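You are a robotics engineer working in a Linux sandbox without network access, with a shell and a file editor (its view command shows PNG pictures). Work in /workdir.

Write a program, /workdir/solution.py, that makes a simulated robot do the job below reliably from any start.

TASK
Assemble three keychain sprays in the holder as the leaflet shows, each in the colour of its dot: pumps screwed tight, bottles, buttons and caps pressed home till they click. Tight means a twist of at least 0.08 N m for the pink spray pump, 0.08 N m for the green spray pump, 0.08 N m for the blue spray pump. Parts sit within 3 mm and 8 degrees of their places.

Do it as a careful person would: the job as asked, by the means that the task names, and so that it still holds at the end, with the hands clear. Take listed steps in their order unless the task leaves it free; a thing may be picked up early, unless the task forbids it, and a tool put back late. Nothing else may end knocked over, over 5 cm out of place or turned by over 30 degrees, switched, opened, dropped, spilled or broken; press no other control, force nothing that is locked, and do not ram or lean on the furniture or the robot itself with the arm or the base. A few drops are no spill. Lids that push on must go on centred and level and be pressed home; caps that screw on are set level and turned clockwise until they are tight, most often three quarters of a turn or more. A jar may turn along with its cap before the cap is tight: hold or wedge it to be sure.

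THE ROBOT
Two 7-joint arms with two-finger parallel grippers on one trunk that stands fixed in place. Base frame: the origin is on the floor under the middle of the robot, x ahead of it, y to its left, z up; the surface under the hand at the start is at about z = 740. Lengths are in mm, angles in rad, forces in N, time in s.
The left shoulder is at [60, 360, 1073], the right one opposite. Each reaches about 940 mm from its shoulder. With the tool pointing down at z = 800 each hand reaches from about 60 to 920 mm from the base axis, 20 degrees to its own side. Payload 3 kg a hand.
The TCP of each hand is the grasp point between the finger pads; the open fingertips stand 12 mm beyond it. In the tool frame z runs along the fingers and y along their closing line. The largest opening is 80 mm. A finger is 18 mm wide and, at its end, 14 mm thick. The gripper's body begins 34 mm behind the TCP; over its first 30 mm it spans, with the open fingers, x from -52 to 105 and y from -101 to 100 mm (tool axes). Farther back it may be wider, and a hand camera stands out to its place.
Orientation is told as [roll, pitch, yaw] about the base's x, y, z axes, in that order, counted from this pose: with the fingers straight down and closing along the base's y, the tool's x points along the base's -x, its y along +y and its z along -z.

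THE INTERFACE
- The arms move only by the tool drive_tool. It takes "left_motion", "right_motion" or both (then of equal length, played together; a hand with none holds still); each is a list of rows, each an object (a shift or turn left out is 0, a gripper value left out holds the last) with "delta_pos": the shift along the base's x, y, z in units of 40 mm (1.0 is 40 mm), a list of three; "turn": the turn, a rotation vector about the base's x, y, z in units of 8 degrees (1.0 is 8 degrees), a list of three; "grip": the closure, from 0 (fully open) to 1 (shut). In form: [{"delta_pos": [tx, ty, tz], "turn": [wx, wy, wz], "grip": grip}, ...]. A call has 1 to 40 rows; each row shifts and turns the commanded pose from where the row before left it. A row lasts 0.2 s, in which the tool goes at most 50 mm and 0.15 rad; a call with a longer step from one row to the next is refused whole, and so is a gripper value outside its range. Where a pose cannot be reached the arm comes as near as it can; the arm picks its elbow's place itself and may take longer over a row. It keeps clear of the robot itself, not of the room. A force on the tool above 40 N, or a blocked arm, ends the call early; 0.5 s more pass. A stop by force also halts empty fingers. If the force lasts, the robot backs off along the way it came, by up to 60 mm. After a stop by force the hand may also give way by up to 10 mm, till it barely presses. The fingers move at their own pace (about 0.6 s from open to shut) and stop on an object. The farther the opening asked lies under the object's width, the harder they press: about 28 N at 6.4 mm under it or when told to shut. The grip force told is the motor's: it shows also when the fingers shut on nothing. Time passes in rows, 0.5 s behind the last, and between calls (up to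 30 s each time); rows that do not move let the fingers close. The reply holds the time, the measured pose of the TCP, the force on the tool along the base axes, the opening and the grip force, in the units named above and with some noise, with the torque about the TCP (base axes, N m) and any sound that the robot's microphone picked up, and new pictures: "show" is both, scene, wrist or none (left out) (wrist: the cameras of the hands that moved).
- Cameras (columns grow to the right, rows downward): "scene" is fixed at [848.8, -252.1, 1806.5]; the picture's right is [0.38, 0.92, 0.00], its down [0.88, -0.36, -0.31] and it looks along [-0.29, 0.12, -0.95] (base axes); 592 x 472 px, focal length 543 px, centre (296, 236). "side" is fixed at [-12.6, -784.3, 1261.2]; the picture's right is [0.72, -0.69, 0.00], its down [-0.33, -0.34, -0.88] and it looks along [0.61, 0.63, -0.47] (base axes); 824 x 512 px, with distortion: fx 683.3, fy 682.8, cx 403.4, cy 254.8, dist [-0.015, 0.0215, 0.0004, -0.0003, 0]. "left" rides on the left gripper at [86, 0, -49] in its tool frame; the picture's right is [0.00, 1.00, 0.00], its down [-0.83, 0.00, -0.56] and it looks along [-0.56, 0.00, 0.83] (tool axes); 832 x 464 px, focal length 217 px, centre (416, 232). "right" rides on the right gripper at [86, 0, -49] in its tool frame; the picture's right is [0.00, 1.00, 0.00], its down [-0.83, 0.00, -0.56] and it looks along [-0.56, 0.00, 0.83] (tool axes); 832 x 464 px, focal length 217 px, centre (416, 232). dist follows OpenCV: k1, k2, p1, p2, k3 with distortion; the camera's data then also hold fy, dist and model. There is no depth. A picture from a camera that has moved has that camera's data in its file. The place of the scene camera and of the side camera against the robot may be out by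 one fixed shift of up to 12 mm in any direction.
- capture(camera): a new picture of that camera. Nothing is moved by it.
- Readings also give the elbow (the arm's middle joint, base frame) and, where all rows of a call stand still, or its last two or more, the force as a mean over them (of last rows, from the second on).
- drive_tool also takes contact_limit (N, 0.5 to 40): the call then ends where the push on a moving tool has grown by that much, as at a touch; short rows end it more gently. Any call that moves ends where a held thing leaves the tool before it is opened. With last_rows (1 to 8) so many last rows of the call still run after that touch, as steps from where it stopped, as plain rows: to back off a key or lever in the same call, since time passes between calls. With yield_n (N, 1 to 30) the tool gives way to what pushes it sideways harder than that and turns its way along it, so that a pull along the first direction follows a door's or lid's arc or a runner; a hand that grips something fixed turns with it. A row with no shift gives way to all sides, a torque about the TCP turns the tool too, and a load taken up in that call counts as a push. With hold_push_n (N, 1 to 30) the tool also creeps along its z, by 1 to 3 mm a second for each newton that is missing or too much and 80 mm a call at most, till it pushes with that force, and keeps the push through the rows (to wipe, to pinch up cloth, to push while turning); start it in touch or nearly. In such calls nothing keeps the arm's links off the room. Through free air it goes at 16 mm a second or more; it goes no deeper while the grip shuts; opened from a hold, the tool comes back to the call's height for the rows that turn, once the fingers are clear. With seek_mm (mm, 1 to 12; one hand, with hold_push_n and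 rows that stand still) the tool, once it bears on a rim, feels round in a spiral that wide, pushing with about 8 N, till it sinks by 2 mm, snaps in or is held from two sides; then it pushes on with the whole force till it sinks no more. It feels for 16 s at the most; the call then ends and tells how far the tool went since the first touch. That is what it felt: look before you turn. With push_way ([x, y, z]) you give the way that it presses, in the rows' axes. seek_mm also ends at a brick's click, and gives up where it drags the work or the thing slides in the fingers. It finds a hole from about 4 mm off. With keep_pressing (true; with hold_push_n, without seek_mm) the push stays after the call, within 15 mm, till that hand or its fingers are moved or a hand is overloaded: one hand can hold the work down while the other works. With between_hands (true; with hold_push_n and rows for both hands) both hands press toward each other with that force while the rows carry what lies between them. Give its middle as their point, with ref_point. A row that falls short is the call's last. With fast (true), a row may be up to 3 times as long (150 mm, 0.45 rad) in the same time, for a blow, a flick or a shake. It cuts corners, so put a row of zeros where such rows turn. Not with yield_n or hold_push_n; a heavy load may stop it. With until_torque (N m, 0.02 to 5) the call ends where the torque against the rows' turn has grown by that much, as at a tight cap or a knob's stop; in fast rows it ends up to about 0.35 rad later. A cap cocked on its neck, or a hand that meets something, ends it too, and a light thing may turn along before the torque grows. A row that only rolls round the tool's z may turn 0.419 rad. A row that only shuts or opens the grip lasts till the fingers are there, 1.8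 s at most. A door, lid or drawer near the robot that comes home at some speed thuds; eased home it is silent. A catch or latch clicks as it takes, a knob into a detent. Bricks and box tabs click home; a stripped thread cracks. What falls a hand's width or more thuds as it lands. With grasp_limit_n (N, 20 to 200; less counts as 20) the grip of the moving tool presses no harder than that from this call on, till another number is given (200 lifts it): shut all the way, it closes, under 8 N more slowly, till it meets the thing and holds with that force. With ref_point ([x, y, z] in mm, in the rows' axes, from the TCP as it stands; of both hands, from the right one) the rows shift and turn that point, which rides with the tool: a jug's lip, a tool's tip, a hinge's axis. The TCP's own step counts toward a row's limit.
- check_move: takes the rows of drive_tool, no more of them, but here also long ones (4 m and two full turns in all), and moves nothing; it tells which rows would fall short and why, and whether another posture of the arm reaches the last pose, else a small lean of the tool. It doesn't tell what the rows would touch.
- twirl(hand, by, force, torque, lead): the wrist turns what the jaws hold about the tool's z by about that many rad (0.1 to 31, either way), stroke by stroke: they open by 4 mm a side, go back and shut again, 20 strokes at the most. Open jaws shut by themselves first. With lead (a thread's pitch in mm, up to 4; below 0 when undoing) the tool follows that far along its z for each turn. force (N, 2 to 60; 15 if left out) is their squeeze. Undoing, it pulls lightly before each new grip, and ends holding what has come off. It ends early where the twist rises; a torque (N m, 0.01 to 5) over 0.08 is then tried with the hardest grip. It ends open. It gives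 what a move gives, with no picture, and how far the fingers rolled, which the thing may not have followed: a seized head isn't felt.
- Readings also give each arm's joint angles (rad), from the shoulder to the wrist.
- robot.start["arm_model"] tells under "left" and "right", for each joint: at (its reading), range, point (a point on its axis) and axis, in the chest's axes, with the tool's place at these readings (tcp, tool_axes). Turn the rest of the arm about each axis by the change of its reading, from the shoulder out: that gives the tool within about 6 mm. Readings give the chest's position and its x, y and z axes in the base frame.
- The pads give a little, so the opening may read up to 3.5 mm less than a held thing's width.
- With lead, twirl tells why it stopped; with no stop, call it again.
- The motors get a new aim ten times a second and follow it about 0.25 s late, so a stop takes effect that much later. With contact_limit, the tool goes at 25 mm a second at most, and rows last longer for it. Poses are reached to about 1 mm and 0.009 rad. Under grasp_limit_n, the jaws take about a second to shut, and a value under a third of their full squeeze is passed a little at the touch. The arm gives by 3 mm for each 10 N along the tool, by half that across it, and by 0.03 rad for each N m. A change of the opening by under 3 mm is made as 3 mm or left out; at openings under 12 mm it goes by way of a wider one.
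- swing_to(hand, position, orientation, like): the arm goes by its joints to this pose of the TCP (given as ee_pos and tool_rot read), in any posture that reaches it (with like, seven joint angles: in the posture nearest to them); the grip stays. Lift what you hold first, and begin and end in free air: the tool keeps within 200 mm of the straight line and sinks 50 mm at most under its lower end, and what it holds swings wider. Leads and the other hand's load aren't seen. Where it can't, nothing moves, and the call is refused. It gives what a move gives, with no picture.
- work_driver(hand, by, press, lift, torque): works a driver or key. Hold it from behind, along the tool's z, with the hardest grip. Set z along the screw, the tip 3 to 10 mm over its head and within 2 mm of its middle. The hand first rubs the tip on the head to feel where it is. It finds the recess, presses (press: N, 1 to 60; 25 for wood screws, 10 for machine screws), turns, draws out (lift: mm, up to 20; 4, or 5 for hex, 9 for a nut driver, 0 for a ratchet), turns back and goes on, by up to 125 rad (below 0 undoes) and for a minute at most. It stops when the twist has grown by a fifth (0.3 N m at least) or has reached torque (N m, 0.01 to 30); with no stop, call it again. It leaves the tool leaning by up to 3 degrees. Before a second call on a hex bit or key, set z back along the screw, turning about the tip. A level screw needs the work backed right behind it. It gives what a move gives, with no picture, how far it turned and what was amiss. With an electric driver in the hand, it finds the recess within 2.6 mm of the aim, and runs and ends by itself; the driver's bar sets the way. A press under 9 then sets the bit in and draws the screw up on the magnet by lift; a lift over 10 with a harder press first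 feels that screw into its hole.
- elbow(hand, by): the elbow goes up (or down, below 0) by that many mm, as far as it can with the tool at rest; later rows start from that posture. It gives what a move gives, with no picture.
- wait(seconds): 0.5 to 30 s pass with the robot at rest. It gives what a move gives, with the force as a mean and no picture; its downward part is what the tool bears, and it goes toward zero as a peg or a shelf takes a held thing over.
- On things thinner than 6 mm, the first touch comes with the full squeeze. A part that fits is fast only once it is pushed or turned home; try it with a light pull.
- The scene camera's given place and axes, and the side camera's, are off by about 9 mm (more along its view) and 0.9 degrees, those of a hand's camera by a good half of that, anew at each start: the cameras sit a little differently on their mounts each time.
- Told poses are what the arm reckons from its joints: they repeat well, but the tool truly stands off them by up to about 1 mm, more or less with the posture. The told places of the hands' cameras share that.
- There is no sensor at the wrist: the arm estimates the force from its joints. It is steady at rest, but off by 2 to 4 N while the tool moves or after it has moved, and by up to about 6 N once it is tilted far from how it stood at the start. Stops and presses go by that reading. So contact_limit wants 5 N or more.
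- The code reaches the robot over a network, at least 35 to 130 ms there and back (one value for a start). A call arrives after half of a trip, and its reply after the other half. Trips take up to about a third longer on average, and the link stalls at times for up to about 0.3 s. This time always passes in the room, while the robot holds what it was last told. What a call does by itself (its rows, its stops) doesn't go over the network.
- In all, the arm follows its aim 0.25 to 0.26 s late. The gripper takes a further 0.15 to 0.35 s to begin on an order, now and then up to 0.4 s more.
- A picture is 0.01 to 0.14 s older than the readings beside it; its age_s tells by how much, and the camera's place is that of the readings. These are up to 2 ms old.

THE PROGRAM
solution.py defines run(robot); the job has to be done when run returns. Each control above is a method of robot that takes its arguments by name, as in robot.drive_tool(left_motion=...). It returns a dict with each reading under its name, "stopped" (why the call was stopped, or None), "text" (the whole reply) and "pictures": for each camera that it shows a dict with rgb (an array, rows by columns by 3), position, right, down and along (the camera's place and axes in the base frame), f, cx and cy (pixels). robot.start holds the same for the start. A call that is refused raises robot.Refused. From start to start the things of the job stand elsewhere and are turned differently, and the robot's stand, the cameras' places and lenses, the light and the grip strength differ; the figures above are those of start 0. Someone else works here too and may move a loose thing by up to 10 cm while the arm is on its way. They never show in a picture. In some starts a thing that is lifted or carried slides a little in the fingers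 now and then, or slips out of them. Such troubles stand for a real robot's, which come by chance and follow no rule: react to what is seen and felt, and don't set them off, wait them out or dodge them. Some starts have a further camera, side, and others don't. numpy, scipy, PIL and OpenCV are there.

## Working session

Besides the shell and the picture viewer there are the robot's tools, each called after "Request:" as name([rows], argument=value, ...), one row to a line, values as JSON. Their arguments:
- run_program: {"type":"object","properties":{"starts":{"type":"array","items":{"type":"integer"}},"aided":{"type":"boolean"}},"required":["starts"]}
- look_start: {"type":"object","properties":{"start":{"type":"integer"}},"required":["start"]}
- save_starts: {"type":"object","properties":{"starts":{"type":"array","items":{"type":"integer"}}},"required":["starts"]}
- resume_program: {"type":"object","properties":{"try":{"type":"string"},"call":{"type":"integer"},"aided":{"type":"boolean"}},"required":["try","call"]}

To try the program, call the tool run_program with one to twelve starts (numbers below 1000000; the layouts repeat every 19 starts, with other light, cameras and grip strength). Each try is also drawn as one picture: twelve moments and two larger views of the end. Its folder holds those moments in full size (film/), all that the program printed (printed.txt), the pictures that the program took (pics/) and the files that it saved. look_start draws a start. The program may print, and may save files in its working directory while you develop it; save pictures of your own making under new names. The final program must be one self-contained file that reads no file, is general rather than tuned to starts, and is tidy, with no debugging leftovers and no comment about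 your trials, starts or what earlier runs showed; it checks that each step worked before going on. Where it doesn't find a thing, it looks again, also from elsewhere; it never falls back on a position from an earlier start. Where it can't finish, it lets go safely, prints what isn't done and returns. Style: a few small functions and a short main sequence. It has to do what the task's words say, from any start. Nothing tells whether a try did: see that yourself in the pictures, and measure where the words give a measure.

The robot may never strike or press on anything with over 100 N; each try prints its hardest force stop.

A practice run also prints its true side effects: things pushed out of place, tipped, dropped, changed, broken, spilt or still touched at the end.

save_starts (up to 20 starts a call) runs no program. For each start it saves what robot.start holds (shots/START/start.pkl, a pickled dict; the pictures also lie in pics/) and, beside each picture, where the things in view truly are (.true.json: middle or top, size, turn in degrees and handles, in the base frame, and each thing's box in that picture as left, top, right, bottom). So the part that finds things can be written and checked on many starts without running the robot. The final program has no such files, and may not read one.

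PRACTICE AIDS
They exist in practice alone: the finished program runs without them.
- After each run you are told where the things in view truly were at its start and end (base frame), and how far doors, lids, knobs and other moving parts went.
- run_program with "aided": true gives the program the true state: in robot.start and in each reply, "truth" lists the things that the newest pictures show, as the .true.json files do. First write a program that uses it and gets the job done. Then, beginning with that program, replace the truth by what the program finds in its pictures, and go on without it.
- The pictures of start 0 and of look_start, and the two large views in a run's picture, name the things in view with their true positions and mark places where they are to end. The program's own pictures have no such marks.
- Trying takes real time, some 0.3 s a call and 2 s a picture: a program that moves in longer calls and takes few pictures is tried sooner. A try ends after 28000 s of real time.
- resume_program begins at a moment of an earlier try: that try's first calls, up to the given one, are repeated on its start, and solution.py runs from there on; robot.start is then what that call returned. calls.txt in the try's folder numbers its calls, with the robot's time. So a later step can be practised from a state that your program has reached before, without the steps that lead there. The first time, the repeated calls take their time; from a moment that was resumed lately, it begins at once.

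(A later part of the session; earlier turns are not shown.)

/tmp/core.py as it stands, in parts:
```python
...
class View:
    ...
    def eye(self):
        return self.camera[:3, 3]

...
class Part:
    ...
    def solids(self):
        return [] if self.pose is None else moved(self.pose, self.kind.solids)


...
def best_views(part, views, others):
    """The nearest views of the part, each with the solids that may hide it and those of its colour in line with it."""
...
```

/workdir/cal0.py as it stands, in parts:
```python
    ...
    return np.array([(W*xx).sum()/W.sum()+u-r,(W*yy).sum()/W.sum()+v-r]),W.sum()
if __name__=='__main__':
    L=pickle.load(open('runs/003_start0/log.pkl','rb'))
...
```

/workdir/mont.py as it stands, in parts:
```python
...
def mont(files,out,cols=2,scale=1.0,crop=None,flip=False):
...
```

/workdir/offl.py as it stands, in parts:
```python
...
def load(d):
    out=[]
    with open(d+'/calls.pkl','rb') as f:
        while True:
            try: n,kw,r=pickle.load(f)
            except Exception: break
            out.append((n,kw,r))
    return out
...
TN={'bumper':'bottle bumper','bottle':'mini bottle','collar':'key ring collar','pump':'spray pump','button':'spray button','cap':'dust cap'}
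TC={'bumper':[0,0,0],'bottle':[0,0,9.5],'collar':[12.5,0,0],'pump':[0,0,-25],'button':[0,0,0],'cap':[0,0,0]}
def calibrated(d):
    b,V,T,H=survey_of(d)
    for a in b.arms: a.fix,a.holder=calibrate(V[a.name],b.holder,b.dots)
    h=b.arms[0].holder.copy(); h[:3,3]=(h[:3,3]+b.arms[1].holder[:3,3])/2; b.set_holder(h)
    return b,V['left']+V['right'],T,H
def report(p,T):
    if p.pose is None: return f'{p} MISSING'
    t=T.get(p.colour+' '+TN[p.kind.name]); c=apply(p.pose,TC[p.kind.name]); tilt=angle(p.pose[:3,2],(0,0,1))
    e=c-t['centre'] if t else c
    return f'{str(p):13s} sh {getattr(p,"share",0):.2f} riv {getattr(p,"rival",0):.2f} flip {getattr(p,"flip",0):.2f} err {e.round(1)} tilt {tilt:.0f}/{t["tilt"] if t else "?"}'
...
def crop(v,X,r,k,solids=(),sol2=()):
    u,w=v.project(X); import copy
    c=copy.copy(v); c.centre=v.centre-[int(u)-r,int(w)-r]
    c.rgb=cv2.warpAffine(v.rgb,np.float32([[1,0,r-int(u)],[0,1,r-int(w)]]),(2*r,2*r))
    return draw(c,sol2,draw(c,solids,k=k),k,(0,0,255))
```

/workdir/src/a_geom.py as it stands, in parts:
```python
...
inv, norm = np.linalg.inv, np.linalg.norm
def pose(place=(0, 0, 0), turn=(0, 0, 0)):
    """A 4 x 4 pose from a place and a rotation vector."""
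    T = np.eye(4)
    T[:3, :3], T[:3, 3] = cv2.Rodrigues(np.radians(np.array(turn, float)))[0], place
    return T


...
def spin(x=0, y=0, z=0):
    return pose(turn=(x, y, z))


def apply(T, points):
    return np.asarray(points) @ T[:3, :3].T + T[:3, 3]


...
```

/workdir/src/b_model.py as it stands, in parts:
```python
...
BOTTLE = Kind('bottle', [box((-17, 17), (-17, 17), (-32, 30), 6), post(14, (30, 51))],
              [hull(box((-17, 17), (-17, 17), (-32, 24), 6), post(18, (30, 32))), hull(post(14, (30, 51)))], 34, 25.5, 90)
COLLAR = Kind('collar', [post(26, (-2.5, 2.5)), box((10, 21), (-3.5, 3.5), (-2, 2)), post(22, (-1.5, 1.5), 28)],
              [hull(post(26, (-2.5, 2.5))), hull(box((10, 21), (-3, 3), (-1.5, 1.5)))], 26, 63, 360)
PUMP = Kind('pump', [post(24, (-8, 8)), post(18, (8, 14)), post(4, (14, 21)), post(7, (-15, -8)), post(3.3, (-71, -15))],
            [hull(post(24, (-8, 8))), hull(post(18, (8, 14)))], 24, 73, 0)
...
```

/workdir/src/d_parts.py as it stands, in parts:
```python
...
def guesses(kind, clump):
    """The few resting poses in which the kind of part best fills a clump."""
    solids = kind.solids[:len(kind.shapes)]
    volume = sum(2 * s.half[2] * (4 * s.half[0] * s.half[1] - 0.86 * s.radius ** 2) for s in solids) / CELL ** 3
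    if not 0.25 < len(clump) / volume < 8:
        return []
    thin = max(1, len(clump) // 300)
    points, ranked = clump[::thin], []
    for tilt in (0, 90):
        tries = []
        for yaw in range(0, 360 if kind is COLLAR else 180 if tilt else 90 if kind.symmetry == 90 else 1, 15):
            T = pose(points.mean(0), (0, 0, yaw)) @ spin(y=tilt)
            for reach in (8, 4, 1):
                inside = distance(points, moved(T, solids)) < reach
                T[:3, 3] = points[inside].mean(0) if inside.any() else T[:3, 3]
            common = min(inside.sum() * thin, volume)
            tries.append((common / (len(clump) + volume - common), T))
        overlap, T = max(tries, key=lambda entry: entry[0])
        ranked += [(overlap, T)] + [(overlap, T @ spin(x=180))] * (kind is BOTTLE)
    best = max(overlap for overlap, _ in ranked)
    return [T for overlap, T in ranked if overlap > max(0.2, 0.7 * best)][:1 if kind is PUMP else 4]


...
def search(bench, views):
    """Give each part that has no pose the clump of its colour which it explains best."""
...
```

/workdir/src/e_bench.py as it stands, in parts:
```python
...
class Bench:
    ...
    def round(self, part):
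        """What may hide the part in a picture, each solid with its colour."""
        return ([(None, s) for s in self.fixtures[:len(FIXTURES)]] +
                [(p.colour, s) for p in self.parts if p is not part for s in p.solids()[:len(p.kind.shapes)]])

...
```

```bash
cd /workdir && cat offl.py dev_log.py mk.sh t_survey.py t1.py t2.py mont.py
```

```text
import pickle,glob,sys,time,numpy as np,cv2,json
from mont import mont
np.set_printoptions(precision=2,suppress=True,linewidth=200)
SRC=''.join(open(f).read() for f in sorted(glob.glob('/workdir/src/*.py')))
open('/tmp/core.py','w').write(SRC)
exec(compile(SRC,'/tmp/core.py','exec'))
def load(d):
    out=[]
    with open(d+'/calls.pkl','rb') as f:
        while True:
            try: n,kw,r=pickle.load(f)
            except Exception: break
            out.append((n,kw,r))
    return out
def dec(p): return {**p,'rgb':cv2.imdecode(p['rgb'],1)} if p['rgb'].ndim<3 else p
class Fake:
    """kinematic stand-in"""
    class Refused(Exception): pass
    def __init__(s,start): s.start=start; s.st=dict(start); s.t=0; s.log=[]
    def swing_to(s,hand,position,orientation,like):
        dq=np.abs(np.array(like)-s.st[hand+'_joint angles']).max(); s.t+=dq/.65+.7
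        s.log.append((hand,np.round(position),np.round(like,2),round(dq,2)))
        s.st.update({hand+'_ee_pos':position,hand+'_tool_rot':orientation,hand+'_joint angles':like,'stopped':None}); return dict(s.st)
    def capture(s,camera): return {'pictures':s.start['pictures']}
def truth_of(C):
    T={}
    for n,kw,r in C:
        for t in r.get('truth',[]): T[t['name']]=t
    return T
def survey_of(d):
    """bench with holder, and uncalibrated views per arm"""
    C=load(d); st=dict(C[0][2]); st['pictures']={k:dec(p) for k,p in st['pictures'].items()}
    f=Fake(st); b=Bench(f); find_holder(b); V={'left':[],'right':[]}
    for n,kw,r in C:
        if n=='capture':
            f.capture=lambda camera,r=r:{'pictures':{camera:dec(r['pictures'][camera])}}
            a=b.arms[kw['camera']=='right']; V[a.name].append(a.look())
            if len(V['right'])==6: break
    T=truth_of(C[:28]); H=np.array(T['blue key ring collar']['centre'])+[98,-275,5]
    return b,V,T,H
TN={'bumper':'bottle bumper','bottle':'mini bottle','collar':'key ring collar','pump':'spray pump','button':'spray button','cap':'dust cap'}
TC={'bumper':[0,0,0],'bottle':[0,0,9.5],'collar':[12.5,0,0],'pump':[0,0,-25],'button':[0,0,0],'cap':[0,0,0]}
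def calibrated(d):
    b,V,T,H=survey_of(d)
    for a in b.arms: a.fix,a.holder=calibrate(V[a.name],b.holder,b.dots)
    h=b.arms[0].holder.copy(); h[:3,3]=(h[:3,3]+b.arms[1].holder[:3,3])/2; b.set_holder(h)
    return b,V['left']+V['right'],T,H
def report(p,T):
    if p.pose is None: return f'{p} MISSING'
    t=T.get(p.colour+' '+TN[p.kind.name]); c=apply(p.pose,TC[p.kind.name]); tilt=angle(p.pose[:3,2],(0,0,1))
    e=c-t['centre'] if t else c
    return f'{str(p):13s} sh {getattr(p,"share",0):.2f} riv {getattr(p,"rival",0):.2f} flip {getattr(p,"flip",0):.2f} err {e.round(1)} tilt {tilt:.0f}/{t["tilt"] if t else "?"}'
def draw(v,solids,im=None,k=1,col=(0,255,255)):
    if im is None: im=cv2.resize(v.rgb[...,::-1],None,fx=k,fy=k,interpolation=cv2.INTER_CUBIC)
    for s in solids:
        X=corners(s)
        if apply(inv(v.camera),X)[:,2].min()<5: continue
        h=cv2.convexHull(np.float32((v.project(X)+.5)*k-.5)); cv2.polylines(im,[np.int32(np.clip(h,-9000,9000)*16)],True,col,1,cv2.LINE_AA,4)
    return im
def crop(v,X,r,k,solids=(),sol2=()):
    u,w=v.project(X); import copy
    c=copy.copy(v); c.centre=v.centre-[int(u)-r,int(w)-r]
    c.rgb=cv2.warpAffine(v.rgb,np.float32([[1,0,r-int(u)],[0,1,r-int(w)]]),(2*r,2*r))
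    return draw(c,sol2,draw(c,solids,k=k),k,(0,0,255))

# ---------------------------------------------------------------- development harness
import pickle as _pickle, time as _time, traceback as _tb
class Logged:
    def __init__(s, robot):
        s._r = robot; s.start = robot.start; s.Refused = robot.Refused; s.n = 0; s.t = 0
        s.f = open('calls.pkl', 'wb'); s.put('start', {}, robot.start)
    def put(s, name, kw, r):
        r = dict(r)
        if 'pictures' in r:
            r['pictures'] = {k: {**p, 'rgb': cv2.imencode('.png', np.asarray(p['rgb']), [cv2.IMWRITE_PNG_COMPRESSION, 1])[1]} for k, p in r['pictures'].items() if k != 'side'}
        _pickle.dump((name, kw, r), s.f); s.f.flush()
    def __getattr__(s, name):
        def call(**kw):
            s.n += 1
            try: r = getattr(s._r, name)(**kw)
            except s.Refused as e:
                s.put(name, kw, {'refused': str(e)}); raise
            s.put(name, kw, r); s.t = r.get('time_s', s.t)
            return r
        return call
#!/bin/sh
cat /workdir/src/*.py /workdir/dev_log.py "$@" > /workdir/solution.py
def run(robot):
    robot = Logged(robot)
    bench = Bench(robot)
    find_holder(bench)
    bench.arms[1].swing(bench.arms[1].rest)
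    for arm in bench.arms:
        views = tour(bench, arm, (0, 0))
        c = calibrate(views, bench.holder, bench.dots)
        print(arm.name, len(views), robot.t, None if c is None else (c[0][:3, 3].round(1), c[1][:3, 3].round(1)))
    print('cpu', _time.process_time())
from offl import *
import cProfile,pstats
b,V,T,H=calibrated('runs/009_start19')
t0=time.time()
cProfile.run('search(b,V)','/tmp/p'); print(time.time()-t0)
for p in b.parts: print(report(p,T))
pstats.Stats('/tmp/p').sort_stats('cumtime').print_stats(14)
from offl import *
cals=pickle.load(open('cal_s0.pkl','rb'))
L=pickle.load(open('runs/002_start0/log.pkl','rb'))+[l for l in pickle.load(open('runs/003_start0/log.pkl','rb')) if l['tag']!='hand']
V=[]
for l in L:
    c=cals[l['cam']]; v=View(l['pic'],pose(c[:3],np.degrees(c[3:6]))); v.centre+=.5; V.append(v)
b,SV,T,H=calibrated('runs/009_start19')
for v in V: 
    tool=v.told@inv(b.arms[0].mount); v.hand=moved(tool,PALM[:1]+fingers(80))
def P(kind,col,c,yaw,tilt): 
    M=pose(c,(0,0,yaw))@spin(y=tilt); return Part(kind,col,M@shift(*-np.array(TC[kind.name])))
ims=[]
for p in (P(BOTTLE,'green',(735,175,765),-11,90),P(BOTTLE,'pink',(465,3,764),18,81),P(PUMP,'green',(758,-6,760),114,90),P(CAP,'blue',(512,-112,760),0,0),P(COLLAR,'green',(543,161,762),180,0),P(BUTTON,'pink',(559,-159,754),0,0)):
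    vs=sorted([v for v in V if v.sees(p.pose[None,:3,3],b.fixtures[:8])[0]],key=lambda v:norm(v.eye-p.pose[:3,3]))[:6]
    p.share=fit(p,vs,b.round(p),reaches=(9,9,7,7,5,5,3,3,3,3)); print(report(p,T),fit.info)
    for v in vs:
        d=apply(inv(v.camera),p.pose[:3,3])[2]; r=int((58 if p.kind in(BOTTLE,PUMP) else 26)*217/d)
        ims.append(crop(v,p.pose[:3,3],r,150/r,p.solids()))
mont(ims,'v/a.png',cols=6)
import cv2,sys,numpy as np
def mont(files,out,cols=2,scale=1.0,crop=None,flip=False):
    ims=[]
    for f in files:
        im=cv2.imread(f) if isinstance(f,str) else f
        if crop: im=im[crop[1]:crop[3],crop[0]:crop[2]]
        if flip: im=im[::-1,::-1]
        im=cv2.resize(im,None,fx=scale,fy=scale,interpolation=cv2.INTER_CUBIC)
        if isinstance(f,str): cv2.putText(im,f.split('/')[-1][:-4],(4,14),0,0.5,(0,255,255),1)
        ims.append(im)
    h=max(i.shape[0] for i in ims); w=max(i.shape[1] for i in ims)
    ims=[cv2.copyMakeBorder(i,0,h-i.shape[0],0,w-i.shape[1],0) for i in ims]
    while len(ims)%cols: ims.append(np.zeros_like(ims[0]))
    cv2.imwrite(out,np.vstack([np.hstack(ims[i:i+cols]) for i in range(0,len(ims),cols)]))
```

```bash
cd /workdir && ./mk.sh t_survey.py && ls runs/009_start19 runs/009_start19/pics | head -40
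```

```text
runs/009_start19:
calls.pkl
calls.txt
film
film.png
pics
printed.txt
solution.py

runs/009_start19/pics:
000_left.json
000_left.png
000_right.json
000_right.png
000_scene.json
000_scene.png
000_side.json
000_side.png
003_left.json
003_left.png
005_left.json
005_left.png
008_left.json
008_left.png
011_left.json
011_left.png
013_left.json
013_left.png
015_left.json
015_left.png
019_right.json
019_right.png
021_right.json
021_right.png
024_right.json
024_right.png
027_right.json
027_right.png
029_right.json
029_right.png
```

Request:
run_program(starts=[29,30,31,32,33,34,35,36,37], aided=true)

```text
start 29: the program ran to its end; ended at 47 s after 27 calls; force stops 0; side effects: none; picture: runs/010_start29/film.png
truly, at the start (base frame, mm): pink bottle bumper middle [568.0, 30.0, 759.0], turned 30.0 degrees; pink key ring collar middle [593.0, 351.0, 762.0], turned -180.0 degrees; green bottle bumper middle [713.0, 387.0, 759.0], turned 52.0 degrees; green key ring collar middle [593.0, 211.0, 762.0], turned -180.0 degrees; blue bottle bumper middle [706.0, 272.0, 759.0], turned 56.0 degrees; blue key ring collar middle [593.0, 281.0, 762.0], turned -180.0 degrees; pink mini bottle middle [782.0, 404.0, 765.0], turned 94.0 degrees; pink spray pump middle [517.0, -232.0, 751.0], turned 161.0 degrees; pink spray button middle [622.0, -107.0, 754.0], turned -89.0 degrees; pink dust cap middle [740.0, -168.0, 760.0], turned -108.0 degrees; green mini bottle middle [800.0, 3.0, 765.0], turned -93.0 degrees; green spray pump middle [598.0, -51.0, 760.0], turned 61.0 degrees; green spray button middle [605.0, -378.0, 754.0], turned 134.0 degrees; green dust cap middle [688.0, -356.0, 760.0], turned -159.0 degrees; blue mini bottle middle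 [548.0, 162.0, 765.0], turned 171.0 degrees; blue spray pump middle [772.0, -102.0, 760.0], turned -66.0 degrees
truly, at the end (base frame, mm): pink bottle bumper middle [568.0, 30.0, 759.0], turned 30.0 degrees; pink key ring collar middle [593.0, 351.0, 762.0], turned -180.0 degrees; green bottle bumper middle [713.0, 387.0, 759.0], turned 52.0 degrees; green key ring collar middle [593.0, 211.0, 762.0], turned -180.0 degrees; blue bottle bumper middle [706.0, 272.0, 759.0], turned 56.0 degrees; blue key ring collar middle [593.0, 281.0, 762.0], turned -180.0 degrees; pink mini bottle middle [782.0, 404.0, 765.0], turned 94.0 degrees; pink spray pump middle [517.0, -232.0, 751.0], turned 161.0 degrees; pink spray button middle [622.0, -107.0, 754.0], turned -89.0 degrees; pink dust cap middle [740.0, -168.0, 760.0], turned -108.0 degrees; green mini bottle middle [800.0, 3.0, 765.0], turned -93.0 degrees; green spray pump middle [598.0, -51.0, 760.0], turned 61.0 degrees; green spray button middle [605.0, -378.0, 754.0], turned 134.0 degrees; green dust cap middle [688.0, -356.0, 760.0], turned -159.0 degrees; blue mini bottle middle [548.0, 162.0, 765.0], turned 171.0 degrees; blue spray pump middle [772.0, -102.0, 760.0], turned -66.0 degrees
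left 6 23.3 (array([1.9, 4.1, 9.9]), array([690.2,   6.6, 766.5]))
right 6 46.7 (array([-2.5, -0.9, 10. ]), array([690.3,   6.8, 767. ]))
cpu 3.697760285

start 30: the program ran to its end; ended at 47 s after 27 calls; force stops 0; side effects: none; picture: runs/010_start30/film.png
truly, at the start (base frame, mm): pink bottle bumper middle [771.0, 453.0, 759.0], turned -17.0 degrees; pink key ring collar middle [593.0, 401.0, 762.0], turned -180.0 degrees; green bottle bumper middle [567.0, 137.0, 759.0], turned -7.0 degrees; green key ring collar middle [593.0, 261.0, 762.0], turned -180.0 degrees; blue bottle bumper middle [811.0, 352.0, 759.0], turned -63.0 degrees; blue key ring collar middle [593.0, 331.0, 762.0], turned -180.0 degrees; pink mini bottle middle [526.0, 242.0, 765.0], turned 179.0 degrees; pink spray pump middle [485.0, -307.0, 751.0], turned -161.0 degrees; pink spray button middle [626.0, 33.0, 754.0], turned -36.0 degrees; pink dust cap middle [595.0, 67.0, 760.0], turned 8.0 degrees; green mini bottle middle [745.0, 271.0, 765.0], turned -157.0 degrees; green spray pump middle [714.0, -402.0, 751.0], turned -138.0 degrees; green spray button middle [813.0, -117.0, 754.0], turned -57.0 degrees; green dust cap middle [557.0, -133.0, 760.0], turned -117.0 degrees; blue mini bottle middle [773.0, 91.0, 765.0], turned 144.0 degrees; blue spray pump middle [636.0, -163.0, 760.0], turned 152.0 degrees
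truly, at the end (base frame, mm): pink bottle bumper middle [771.0, 453.0, 759.0], turned -17.0 degrees; pink key ring collar middle [593.0, 401.0, 762.0], turned -180.0 degrees; green bottle bumper middle [567.0, 137.0, 759.0], turned -7.0 degrees; green key ring collar middle [593.0, 261.0, 762.0], turned -180.0 degrees; blue bottle bumper middle [811.0, 352.0, 759.0], turned -63.0 degrees; blue key ring collar middle [593.0, 331.0, 762.0], turned -180.0 degrees; pink mini bottle middle [526.0, 242.0, 765.0], turned 179.0 degrees; pink spray pump middle [485.0, -307.0, 751.0], turned -161.0 degrees; pink spray button middle [626.0, 33.0, 754.0], turned -36.0 degrees; pink dust cap middle [595.0, 67.0, 760.0], turned 8.0 degrees; green mini bottle middle [745.0, 271.0, 765.0], turned -157.0 degrees; green spray pump middle [714.0, -402.0, 751.0], turned -138.0 degrees; green spray button middle [813.0, -117.0, 754.0], turned -57.0 degrees; green dust cap middle [557.0, -133.0, 760.0], turned -117.0 degrees; blue mini bottle middle [773.0, 91.0, 765.0], turned 144.0 degrees; blue spray pump middle [636.0, -163.0, 760.0], turned 152.0 degrees
left 6 24.4 (array([ 4.3, -3.7,  2.3]), array([691.6,  56.2, 767.3]))
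right 6 47.0 (array([4.3, 2. , 3. ]), array([690.3,  55.8, 766.6]))
cpu 3.748552998

start 31: the program ran to its end; ended at 43 s after 27 calls; force stops 0; side effects: none; picture: runs/010_start31/film.png
truly, at the start (base frame, mm): pink bottle bumper middle [547.0, 420.0, 756.0], turned 95.0 degrees; pink key ring collar middle [543.0, 351.0, 762.0], turned -180.0 degrees; green bottle bumper middle [552.0, 120.0, 759.0], turned -33.0 degrees; green key ring collar middle [543.0, 211.0, 762.0], turned -180.0 degrees; blue bottle bumper middle [719.0, -14.0, 759.0], turned 79.0 degrees; blue key ring collar middle [543.0, 281.0, 762.0], turned -180.0 degrees; pink mini bottle middle [710.0, 276.0, 765.0], turned -49.0 degrees; pink spray pump middle [652.0, -419.0, 751.0], turned -92.0 degrees; pink spray button middle [451.0, -375.0, 746.0], turned -138.0 degrees; pink dust cap middle [485.0, 84.0, 760.0], turned -44.0 degrees; green mini bottle middle [620.0, 366.0, 765.0], turned -51.0 degrees; green spray pump middle [560.0, 36.0, 760.0], turned 138.0 degrees; green spray button middle [665.0, -160.0, 754.0], turned -126.0 degrees; green dust cap middle [567.0, -235.0, 760.0], turned -84.0 degrees; blue mini bottle middle [774.0, 382.0, 763.0], turned 0.0 degrees; blue spray pump middle [599.0, -151.0, 760.0], turned 102.0 degrees
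truly, at the end (base frame, mm): pink bottle bumper middle [547.0, 420.0, 756.0], turned 95.0 degrees; pink key ring collar middle [543.0, 351.0, 762.0], turned -180.0 degrees; green bottle bumper middle [552.0, 120.0, 759.0], turned -33.0 degrees; green key ring collar middle [543.0, 211.0, 762.0], turned -180.0 degrees; blue bottle bumper middle [719.0, -14.0, 759.0], turned 79.0 degrees; blue key ring collar middle [543.0, 281.0, 762.0], turned -180.0 degrees; pink mini bottle middle [710.0, 276.0, 765.0], turned -49.0 degrees; pink spray pump middle [652.0, -419.0, 751.0], turned -92.0 degrees; pink spray button middle [451.0, -375.0, 746.0], turned -138.0 degrees; pink dust cap middle [485.0, 84.0, 760.0], turned -44.0 degrees; green mini bottle middle [620.0, 366.0, 765.0], turned -51.0 degrees; green spray pump middle [560.0, 36.0, 760.0], turned 138.0 degrees; green spray button middle [665.0, -160.0, 754.0], turned -126.0 degrees; green dust cap middle [567.0, -235.0, 760.0], turned -84.0 degrees; blue mini bottle middle [774.0, 382.0, 763.0], turned 0.0 degrees; blue spray pump middle [599.0, -151.0, 760.0], turned 102.0 degrees
left 6 21.3 (array([0.1, 2.5, 3.6]), array([640.9,   6.9, 766.5]))
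right 6 43.1 (array([ 1.3,  2.5, -2.8]), array([640.6,   6.2, 766.3]))
cpu 3.353758239

start 32: the program ran to its end; ended at 45 s after 27 calls; force stops 0; side effects: none; picture: runs/010_start32/film.png
truly, at the start (base frame, mm): pink bottle bumper middle [622.0, 389.0, 759.0], turned -158.0 degrees; pink key ring collar middle [443.0, 351.0, 762.0], turned -180.0 degrees; green bottle bumper middle [583.0, 276.0, 759.0], turned 15.0 degrees; green key ring collar middle [443.0, 211.0, 762.0], turned -180.0 degrees; blue bottle bumper middle [642.0, 115.0, 759.0], turned -13.0 degrees; blue key ring collar middle [443.0, 281.0, 762.0], turned -180.0 degrees; pink mini bottle middle [658.0, 23.0, 765.0], turned 22.0 degrees; pink spray pump middle [387.0, -152.0, 760.0], turned 151.0 degrees; pink spray button middle [585.0, -198.0, 754.0], turned 144.0 degrees; pink dust cap middle [493.0, -304.0, 760.0], turned -19.0 degrees; green mini bottle middle [368.0, 316.0, 764.0], turned -180.0 degrees; green spray pump middle [394.0, -398.0, 760.0], turned -167.0 degrees; green spray button middle [565.0, -367.0, 754.0], turned -95.0 degrees; green dust cap middle [625.0, -123.0, 760.0], turned 151.0 degrees; blue mini bottle middle [511.0, 224.0, 765.0], turned -102.0 degrees; blue spray pump middle [521.0, -388.0, 760.0], turned -140.0 degrees
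truly, at the end (base frame, mm): pink bottle bumper middle [622.0, 389.0, 759.0], turned -158.0 degrees; pink key ring collar middle [443.0, 351.0, 762.0], turned -180.0 degrees; green bottle bumper middle [583.0, 276.0, 759.0], turned 15.0 degrees; green key ring collar middle [443.0, 211.0, 762.0], turned -180.0 degrees; blue bottle bumper middle [642.0, 115.0, 759.0], turned -13.0 degrees; blue key ring collar middle [443.0, 281.0, 762.0], turned -180.0 degrees; pink mini bottle middle [658.0, 23.0, 765.0], turned 22.0 degrees; pink spray pump middle [387.0, -152.0, 760.0], turned 151.0 degrees; pink spray button middle [585.0, -198.0, 754.0], turned 144.0 degrees; pink dust cap middle [493.0, -304.0, 760.0], turned -19.0 degrees; green mini bottle middle [368.0, 316.0, 764.0], turned -180.0 degrees; green spray pump middle [394.0, -398.0, 760.0], turned -167.0 degrees; green spray button middle [565.0, -367.0, 754.0], turned -95.0 degrees; green dust cap middle [625.0, -123.0, 760.0], turned 151.0 degrees; blue mini bottle middle [511.0, 224.0, 765.0], turned -102.0 degrees; blue spray pump middle [521.0, -388.0, 760.0], turned -140.0 degrees
left 6 23.1 (array([-1. , -5.3,  5.4]), array([541.7,   5.3, 766.6]))
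right 6 44.6 (array([2.4, 4. , 2.6]), array([541.1,   4.6, 766.4]))
cpu 3.58594853

start 33: the program ran to its end; ended at 45 s after 27 calls; force stops 0; side effects: none; picture: runs/010_start33/film.png
truly, at the start (base frame, mm): pink bottle bumper middle [465.0, 40.0, 757.0], turned -162.0 degrees; pink key ring collar middle [543.0, 351.0, 762.0], turned 180.0 degrees; green bottle bumper middle [561.0, 75.0, 759.0], turned -9.0 degrees; green key ring collar middle [543.0, 211.0, 762.0], turned -180.0 degrees; blue bottle bumper middle [740.0, 113.0, 759.0], turned 24.0 degrees; blue key ring collar middle [543.0, 281.0, 762.0], turned -180.0 degrees; pink mini bottle middle [481.0, 393.0, 765.0], turned 165.0 degrees; pink spray pump middle [532.0, -104.0, 760.0], turned 114.0 degrees; pink spray button middle [493.0, -150.0, 754.0], turned 108.0 degrees; pink dust cap middle [776.0, -314.0, 752.0], turned 137.0 degrees; green mini bottle middle [655.0, 414.0, 764.0], turned 90.0 degrees; green spray pump middle [570.0, -197.0, 760.0], turned 14.0 degrees; green spray button middle [615.0, -304.0, 754.0], turned 61.0 degrees; green dust cap middle [690.0, -376.0, 760.0], turned -159.0 degrees; blue mini bottle middle [565.0, 420.0, 762.0], turned 91.0 degrees; blue spray pump middle [478.0, -266.0, 752.0], turned -37.0 degrees
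truly, at the end (base frame, mm): pink bottle bumper middle [465.0, 40.0, 757.0], turned -162.0 degrees; pink key ring collar middle [543.0, 351.0, 762.0], turned 180.0 degrees; green bottle bumper middle [561.0, 75.0, 759.0], turned -9.0 degrees; green key ring collar middle [543.0, 211.0, 762.0], turned -180.0 degrees; blue bottle bumper middle [740.0, 113.0, 759.0], turned 24.0 degrees; blue key ring collar middle [543.0, 281.0, 762.0], turned -180.0 degrees; pink mini bottle middle [481.0, 393.0, 765.0], turned 165.0 degrees; pink spray pump middle [532.0, -104.0, 760.0], turned 114.0 degrees; pink spray button middle [493.0, -150.0, 754.0], turned 108.0 degrees; pink dust cap middle [776.0, -314.0, 752.0], turned 137.0 degrees; green mini bottle middle [655.0, 414.0, 764.0], turned 90.0 degrees; green spray pump middle [570.0, -197.0, 760.0], turned 14.0 degrees; green spray button middle [615.0, -304.0, 754.0], turned 61.0 degrees; green dust cap middle [690.0, -376.0, 760.0], turned -159.0 degrees; blue mini bottle middle [565.0, 420.0, 762.0], turned 91.0 degrees; blue spray pump middle [478.0, -266.0, 752.0], turned -37.0 degrees
left 6 22.9 (array([-5.7,  2.3,  4.1]), array([642.5,   6.5, 767.4]))
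right 6 44.9 (array([-2.3,  2.9,  2.2]), array([641.5,   5.5, 767. ]))
cpu 3.403057907

start 34: the program ran to its end; ended at 45 s after 27 calls; force stops 0; side effects: none; picture: runs/010_start34/film.png
truly, at the start (base frame, mm): pink bottle bumper middle [526.0, 37.0, 759.0], turned 111.0 degrees; pink key ring collar middle [593.0, 351.0, 762.0], turned -180.0 degrees; green bottle bumper middle [558.0, 140.0, 759.0], turned -104.0 degrees; green key ring collar middle [593.0, 211.0, 762.0], turned -180.0 degrees; blue bottle bumper middle [559.0, -29.0, 759.0], turned -36.0 degrees; blue key ring collar middle [593.0, 281.0, 762.0], turned -180.0 degrees; pink mini bottle middle [604.0, 72.0, 765.0], turned 110.0 degrees; pink spray pump middle [826.0, -96.0, 751.0], turned -6.0 degrees; pink spray button middle [587.0, 27.0, 754.0], turned -136.0 degrees; pink dust cap middle [757.0, -134.0, 760.0], turned 166.0 degrees; green mini bottle middle [681.0, 296.0, 765.0], turned 25.0 degrees; green spray pump middle [744.0, -399.0, 760.0], turned -158.0 degrees; green spray button middle [543.0, -350.0, 754.0], turned -42.0 degrees; green dust cap middle [503.0, -101.0, 751.0], turned -90.0 degrees; blue mini bottle middle [849.0, 264.0, 757.0], turned 17.0 degrees; blue spray pump middle [620.0, -313.0, 760.0], turned 123.0 degrees
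truly, at the end (base frame, mm): pink bottle bumper middle [526.0, 37.0, 759.0], turned 111.0 degrees; pink key ring collar middle [593.0, 351.0, 762.0], turned -180.0 degrees; green bottle bumper middle [558.0, 140.0, 759.0], turned -104.0 degrees; green key ring collar middle [593.0, 211.0, 762.0], turned -180.0 degrees; blue bottle bumper middle [559.0, -29.0, 759.0], turned -36.0 degrees; blue key ring collar middle [593.0, 281.0, 762.0], turned -180.0 degrees; pink mini bottle middle [604.0, 72.0, 765.0], turned 110.0 degrees; pink spray pump middle [826.0, -96.0, 751.0], turned -6.0 degrees; pink spray button middle [587.0, 27.0, 754.0], turned -136.0 degrees; pink dust cap middle [757.0, -134.0, 760.0], turned 166.0 degrees; green mini bottle middle [681.0, 296.0, 765.0], turned 25.0 degrees; green spray pump middle [744.0, -399.0, 760.0], turned -158.0 degrees; green spray button middle [543.0, -350.0, 754.0], turned -42.0 degrees; green dust cap middle [503.0, -101.0, 751.0], turned -90.0 degrees; blue mini bottle middle [849.0, 264.0, 757.0], turned 17.0 degrees; blue spray pump middle [620.0, -313.0, 760.0], turned 123.0 degrees
left 6 23.6 (array([-0.7, -3.8,  2.7]), array([691.8,   5.9, 767.6]))
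right 6 45.1 (array([-5.6,  7. ,  6.5]), array([690.9,   4.7, 766.3]))
cpu 3.769432935

start 35: the program ran to its end; ended at 45 s after 27 calls; force stops 0; side effects: none; picture: runs/010_start35/film.png
truly, at the start (base frame, mm): pink bottle bumper middle [428.0, 488.0, 759.0], turned 172.0 degrees; pink key ring collar middle [493.0, 451.0, 762.0], turned 180.0 degrees; green bottle bumper middle [421.0, 270.0, 758.0], turned -129.0 degrees; green key ring collar middle [493.0, 311.0, 762.0], turned -180.0 degrees; blue bottle bumper middle [692.0, 190.0, 759.0], turned -4.0 degrees; blue key ring collar middle [493.0, 381.0, 762.0], turned 180.0 degrees; pink mini bottle middle [669.0, 30.0, 765.0], turned 166.0 degrees; pink spray pump middle [577.0, -120.0, 760.0], turned 52.0 degrees; pink spray button middle [457.0, -183.0, 754.0], turned 120.0 degrees; pink dust cap middle [457.0, 146.0, 760.0], turned -87.0 degrees; green mini bottle middle [480.0, 502.0, 765.0], turned 85.0 degrees; green spray pump middle [618.0, -266.0, 760.0], turned 146.0 degrees; green spray button middle [722.0, -82.0, 747.0], turned -88.0 degrees; green dust cap middle [665.0, -291.0, 760.0], turned -147.0 degrees; blue mini bottle middle [458.0, 199.0, 765.0], turned 142.0 degrees; blue spray pump middle [456.0, -49.0, 760.0], turned 127.0 degrees
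truly, at the end (base frame, mm): pink bottle bumper middle [428.0, 488.0, 759.0], turned 172.0 degrees; pink key ring collar middle [493.0, 451.0, 762.0], turned 180.0 degrees; green bottle bumper middle [421.0, 270.0, 758.0], turned -129.0 degrees; green key ring collar middle [493.0, 311.0, 762.0], turned -180.0 degrees; blue bottle bumper middle [692.0, 190.0, 759.0], turned -4.0 degrees; blue key ring collar middle [493.0, 381.0, 762.0], turned 180.0 degrees; pink mini bottle middle [669.0, 30.0, 765.0], turned 166.0 degrees; pink spray pump middle [577.0, -120.0, 760.0], turned 52.0 degrees; pink spray button middle [457.0, -183.0, 754.0], turned 120.0 degrees; pink dust cap middle [457.0, 146.0, 760.0], turned -87.0 degrees; green mini bottle middle [480.0, 502.0, 765.0], turned 85.0 degrees; green spray pump middle [618.0, -266.0, 760.0], turned 146.0 degrees; green spray button middle [722.0, -82.0, 747.0], turned -88.0 degrees; green dust cap middle [665.0, -291.0, 760.0], turned -147.0 degrees; blue mini bottle middle [458.0, 199.0, 765.0], turned 142.0 degrees; blue spray pump middle [456.0, -49.0, 760.0], turned 127.0 degrees
left 6 22.7 (array([ 4.8,  0.3, -6.9]), array([590.9, 106.1, 765.6]))
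right 6 45.3 (array([-0.7, -4.6, 11.3]), array([591.9, 105.2, 766.7]))
cpu 3.519572459

start 36: the program ran to its end; ended at 45 s after 27 calls; force stops 0; side effects: none; picture: runs/010_start36/film.png
truly, at the start (base frame, mm): pink bottle bumper middle [823.0, 265.0, 757.0], turned 174.0 degrees; pink key ring collar middle [593.0, 351.0, 762.0], turned -180.0 degrees; green bottle bumper middle [520.0, 176.0, 758.0], turned 123.0 degrees; green key ring collar middle [593.0, 211.0, 762.0], turned -180.0 degrees; blue bottle bumper middle [515.0, 279.0, 757.0], turned 109.0 degrees; blue key ring collar middle [593.0, 281.0, 762.0], turned -180.0 degrees; pink mini bottle middle [675.0, 191.0, 765.0], turned -32.0 degrees; pink spray pump middle [561.0, -82.0, 760.0], turned 92.0 degrees; pink spray button middle [592.0, -235.0, 754.0], turned -87.0 degrees; pink dust cap middle [638.0, -234.0, 760.0], turned 6.0 degrees; green mini bottle middle [725.0, 338.0, 765.0], turned 73.0 degrees; green spray pump middle [761.0, 121.0, 760.0], turned 160.0 degrees; green spray button middle [776.0, -157.0, 754.0], turned -177.0 degrees; green dust cap middle [749.0, -12.0, 760.0], turned 165.0 degrees; blue mini bottle middle [835.0, 341.0, 761.0], turned 0.0 degrees; blue spray pump middle [740.0, -324.0, 760.0], turned -175.0 degrees
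truly, at the end (base frame, mm): pink bottle bumper middle [823.0, 265.0, 757.0], turned 174.0 degrees; pink key ring collar middle [593.0, 351.0, 762.0], turned -180.0 degrees; green bottle bumper middle [520.0, 176.0, 758.0], turned 123.0 degrees; green key ring collar middle [593.0, 211.0, 762.0], turned -180.0 degrees; blue bottle bumper middle [515.0, 279.0, 757.0], turned 109.0 degrees; blue key ring collar middle [593.0, 281.0, 762.0], turned -180.0 degrees; pink mini bottle middle [675.0, 191.0, 765.0], turned -32.0 degrees; pink spray pump middle [561.0, -82.0, 760.0], turned 92.0 degrees; pink spray button middle [592.0, -235.0, 754.0], turned -87.0 degrees; pink dust cap middle [638.0, -234.0, 760.0], turned 6.0 degrees; green mini bottle middle [725.0, 338.0, 765.0], turned 73.0 degrees; green spray pump middle [761.0, 121.0, 760.0], turned 160.0 degrees; green spray button middle [776.0, -157.0, 754.0], turned -177.0 degrees; green dust cap middle [749.0, -12.0, 760.0], turned 165.0 degrees; blue mini bottle middle [835.0, 341.0, 761.0], turned 0.0 degrees; blue spray pump middle [740.0, -324.0, 760.0], turned -175.0 degrees
left 6 22.2 (array([-7.6,  4.6,  7.3]), array([691.4,   7.2, 767. ]))
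right 6 45.2 (array([-5.2,  4.8,  0.1]), array([691.9,   7.2, 767.5]))
cpu 3.529702906

start 37: the program ran to its end; ended at 45 s after 27 calls; force stops 0; side effects: none; picture: runs/010_start37/film.png
truly, at the start (base frame, mm): pink bottle bumper middle [556.0, -15.0, 759.0], turned -38.0 degrees; pink key ring collar middle [543.0, 301.0, 762.0], turned 180.0 degrees; green bottle bumper middle [544.0, 59.0, 759.0], turned -21.0 degrees; green key ring collar middle [543.0, 161.0, 762.0], turned -180.0 degrees; blue bottle bumper middle [512.0, -112.0, 759.0], turned 175.0 degrees; blue key ring collar middle [543.0, 231.0, 762.0], turned 180.0 degrees; pink mini bottle middle [485.0, 69.0, 765.0], turned -4.0 degrees; pink spray pump middle [747.0, -509.0, 752.0], turned 132.0 degrees; pink spray button middle [677.0, -363.0, 754.0], turned 148.0 degrees; pink dust cap middle [566.0, -200.0, 760.0], turned 82.0 degrees; green mini bottle middle [731.0, 40.0, 765.0], turned 115.0 degrees; green spray pump middle [744.0, -208.0, 760.0], turned -93.0 degrees; green spray button middle [668.0, -414.0, 754.0], turned 149.0 degrees; green dust cap middle [736.0, -153.0, 760.0], turned 95.0 degrees; blue mini bottle middle [477.0, 203.0, 765.0], turned 164.0 degrees; blue spray pump middle [544.0, -285.0, 760.0], turned 173.0 degrees
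truly, at the end (base frame, mm): pink bottle bumper middle [556.0, -15.0, 759.0], turned -38.0 degrees; pink key ring collar middle [543.0, 301.0, 762.0], turned 180.0 degrees; green bottle bumper middle [544.0, 59.0, 759.0], turned -21.0 degrees; green key ring collar middle [543.0, 161.0, 762.0], turned -180.0 degrees; blue bottle bumper middle [512.0, -112.0, 759.0], turned 175.0 degrees; blue key ring collar middle [543.0, 231.0, 762.0], turned 180.0 degrees; pink mini bottle middle [485.0, 69.0, 765.0], turned -4.0 degrees; pink spray pump middle [747.0, -509.0, 752.0], turned 132.0 degrees; pink spray button middle [677.0, -363.0, 754.0], turned 148.0 degrees; pink dust cap middle [566.0, -200.0, 760.0], turned 82.0 degrees; green mini bottle middle [731.0, 40.0, 765.0], turned 115.0 degrees; green spray pump middle [744.0, -208.0, 760.0], turned -93.0 degrees; green spray button middle [668.0, -414.0, 754.0], turned 149.0 degrees; green dust cap middle [736.0, -153.0, 760.0], turned 95.0 degrees; blue mini bottle middle [477.0, 203.0, 765.0], turned 164.0 degrees; blue spray pump middle [544.0, -285.0, 760.0], turned 173.0 degrees
left 6 23.3 (array([ 1.9, -2.4,  3.7]), array([641.2, -44.6, 766.9]))
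right 6 45.3 (array([-0.4,  3.5, -3.7]), array([639.8, -44.4, 766.5]))
cpu 3.822509933
```

View /workdir/start0/pics/000_side.png

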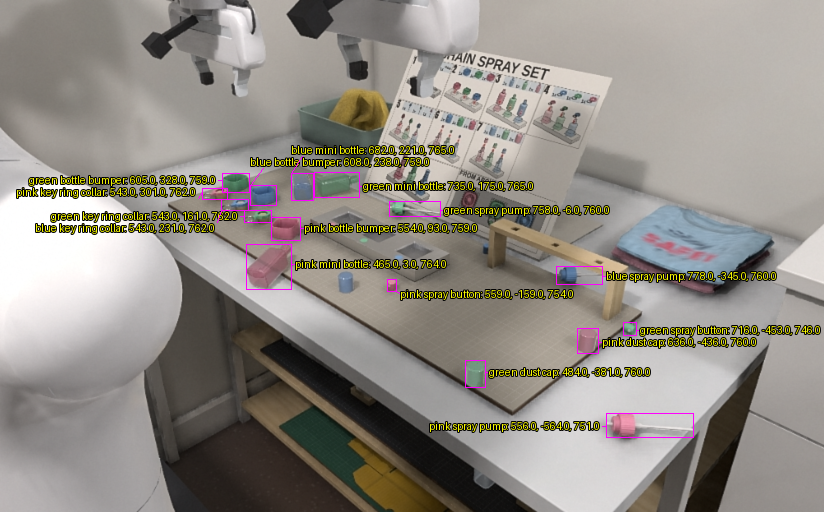

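```bash
cd /workdir && python - <<'E'
import re
s=open('src/d_parts.py').read()
s=s.replace("""        ranked += [(overlap, T)] + [(overlap, T @ spin(x=180))] * (kind is BOTTLE)
""","""        others = {'bottle': [spin(x=180)], 'collar': [spin(z=a) for a in (90, 180, 270)]}.get(kind.name, [])
        ranked += [(overlap, T @ turn) for turn in [np.eye(4)] + others]
""").replace("range(0, 360 if kind is COLLAR else 180 if tilt else 90 if kind.symmetry == 90 else 1, 15)","range(0, 180 if tilt else 90 if kind.symmetry else 1, 15)").replace("[:1 if kind is PUMP else 4]","[:1 if kind is PUMP else 8]")
open('src/d_parts.py','w').write(s)
E
cat > t1.py <<'E'
from offl import *
from multiprocessing import Pool
def dirof(s): return f'runs/{"009" if s<29 else "010"}_start{s}'
def one(s):
    b,V,T,H=calibrated(dirof(s))
    t0=time.process_time(); search(b,V); out=[f'--- {s} (layout {s%19}) cpu {time.process_time()-t0:.1f}']
    for p in b.parts:
        t=T.get(p.colour+' '+TN[p.kind.name])
        bad=p.pose is None or p.share<0.6 or (t and norm(apply(p.pose,TC[p.kind.name])-t['centre'])>3.2) or p.rival>p.share-0.1
        if bad: out.append(report(p,T))
    pickle.dump([(str(p),p.pose) for p in b.parts],open(f'/tmp/found{s}.pkl','wb'))
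    return '\n'.join(out)
if __name__=='__main__':
    S=[int(a) for a in sys.argv[1:]] or range(19,38)
    with Pool(2) as P:
        for o in P.imap(one,S): print(o)
E
OMP_NUM_THREADS=1 OPENBLAS_NUM_THREADS=1 python t1.py
```

```text
--- 19 (layout 0) cpu 7.6
--- 20 (layout 1) cpu 5.7
pink bumper   sh 0.52 riv 0.00 flip 0.00 err [0.  0.3 0. ] tilt 14/0
pink collar   sh 0.74 riv 0.00 flip 0.00 err [-0.1 -4.8  0.6] tilt 2/0
--- 21 (layout 2) cpu 6.4
pink collar   sh 0.74 riv 0.00 flip 0.42 err [ 0.7  3.2 -1.1] tilt 5/0
green collar  sh 0.66 riv 0.00 flip 0.58 err [  4.4 -10.    0.8] tilt 3/0
green pump    sh 0.66 riv 0.63 flip 0.53 err [26.5 20.8  6.6] tilt 98/90
--- 22 (layout 3) cpu 8.2
blue collar   sh 0.69 riv 0.00 flip 0.55 err [20.4 -8.2  0.7] tilt 3/0
--- 23 (layout 4) cpu 6.3
blue collar   sh 0.64 riv 0.00 flip 0.39 err [ 4.4  7.5 -1.1] tilt 4/0
pink pump     sh 0.88 riv 0.68 flip 0.56 err [-0.4 -1.5  4.8] tilt 97/90
--- 24 (layout 5) cpu 6.3
blue bottle   sh 0.57 riv 0.00 flip 0.30 err [-1.7  0.3 -1.5] tilt 89/90
pink collar   sh 0.69 riv 0.00 flip 0.30 err [19.1  9.1 -1.3] tilt 5/0
blue collar   sh 0.71 riv 0.52 flip 0.48 err [19.6 -9.   0.9] tilt 3/0
--- 25 (layout 6) cpu 7.1
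green collar  sh 0.88 riv 0.00 flip 0.88 err [107.1  27.8   9.9] tilt 4/0
blue collar   sh 0.69 riv 0.00 flip 0.46 err [20.   7.9 -0.3] tilt 1/0
--- 26 (layout 7) cpu 6.2
pink collar   sh 0.74 riv 0.00 flip 0.32 err [-1.2  3.5 -0.9] tilt 4/0
blue collar   sh 0.71 riv 0.00 flip 0.67 err [19.2  8.5 -0.3] tilt 2/0
--- 27 (layout 8) cpu 6.8
pink bottle   sh 0.58 riv 0.00 flip 0.30 err [-0.8 -0.4 -1.7] tilt 89/90
blue pump     sh 0.82 riv 0.63 flip 0.25 err [-0.5  0.1 -4.3] tilt 82/89
--- 28 (layout 9) cpu 6.0
pink collar   sh 0.85 riv 0.00 flip 0.74 err [ 348.1 -658.9   -7.2] tilt 1/0
--- 29 (layout 10) cpu 8.7
blue collar   sh 0.72 riv 0.58 flip 0.61 err [19.1 -8.9  0.4] tilt 3/0
--- 30 (layout 11) cpu 7.1
pink pump     sh 0.85 riv 0.52 flip 0.43 err [1.7 0.  3.4] tilt 97/89
--- 31 (layout 12) cpu 6.3
blue collar   sh 0.68 riv 0.00 flip 0.53 err [ 0.9 -7.  -0.2] tilt 1/0
pink pump     sh 0.89 riv 0.65 flip 0.53 err [ 0.5 -1.5 -4.6] tilt 84/89
blue pump     sh 0.96 riv 0.62 flip 0.47 err [ 1.   0.1 -3.1] tilt 88/90
--- 32 (layout 13) cpu 6.9
--- 33 (layout 14) cpu 6.8
blue bottle   sh 0.54 riv 0.00 flip 0.43 err [ 0.4  1.5 -1.4] tilt 106/107
--- 34 (layout 15) cpu 7.9
green pump    sh 0.92 riv 0.67 flip 0.48 err [-2.8 -1.8 -1.1] tilt 89/90
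--- 35 (layout 16) cpu 6.4
blue bottle   sh 0.52 riv 0.00 flip 0.29 err [-0.8  0.4 -1. ] tilt 92/90
--- 36 (layout 17) cpu 6.4
--- 37 (layout 18) cpu 5.5
blue collar   sh 0.69 riv 0.00 flip 0.44 err [20.  -9.7  0.6] tilt 3/0
pink pump     sh 1.01 riv 0.64 flip 0.38 err [-0.9 -0.1 -3.1] tilt 84/90
green pump    sh 0.57 riv 0.45 flip 0.16 err [14.3 48.7 -0.6] tilt 90/90
```

```bash
cd /workdir && cat > t3.py <<'E'
from offl import *
from t1 import dirof
ims=[]
for a in sys.argv[1:]:
    s,name=a.split(':'); s=int(s); name=name.replace('_',' ')
    b,V,T,H=calibrated(dirof(s)); F=dict(pickle.load(open(f'/tmp/found{s}.pkl','rb')))
    for p in b.parts: p.pose=F[str(p)]
    p=[p for p in b.parts if str(p)==name][0]
    vs=[v for v,_,_ in best_views(p,V,b.round(p))]
    for v in vs[:5]:
        d=apply(inv(v.camera),p.pose[:3,3])[2]; r=int((85 if p.kind in(BOTTLE,PUMP) else 45)*v.f/d)
        ims.append(crop(v,p.pose[:3,3],r,130/r,p.solids()))
    while len(ims)%5: ims.append(np.zeros((260,260,3),np.uint8))
mont(ims,'v/a.png',cols=5)
E
python t3.py 22:blue_collar 25:green_collar 28:pink_collar 21:green_pump 37:green_pump
```

```text
(no output)
```

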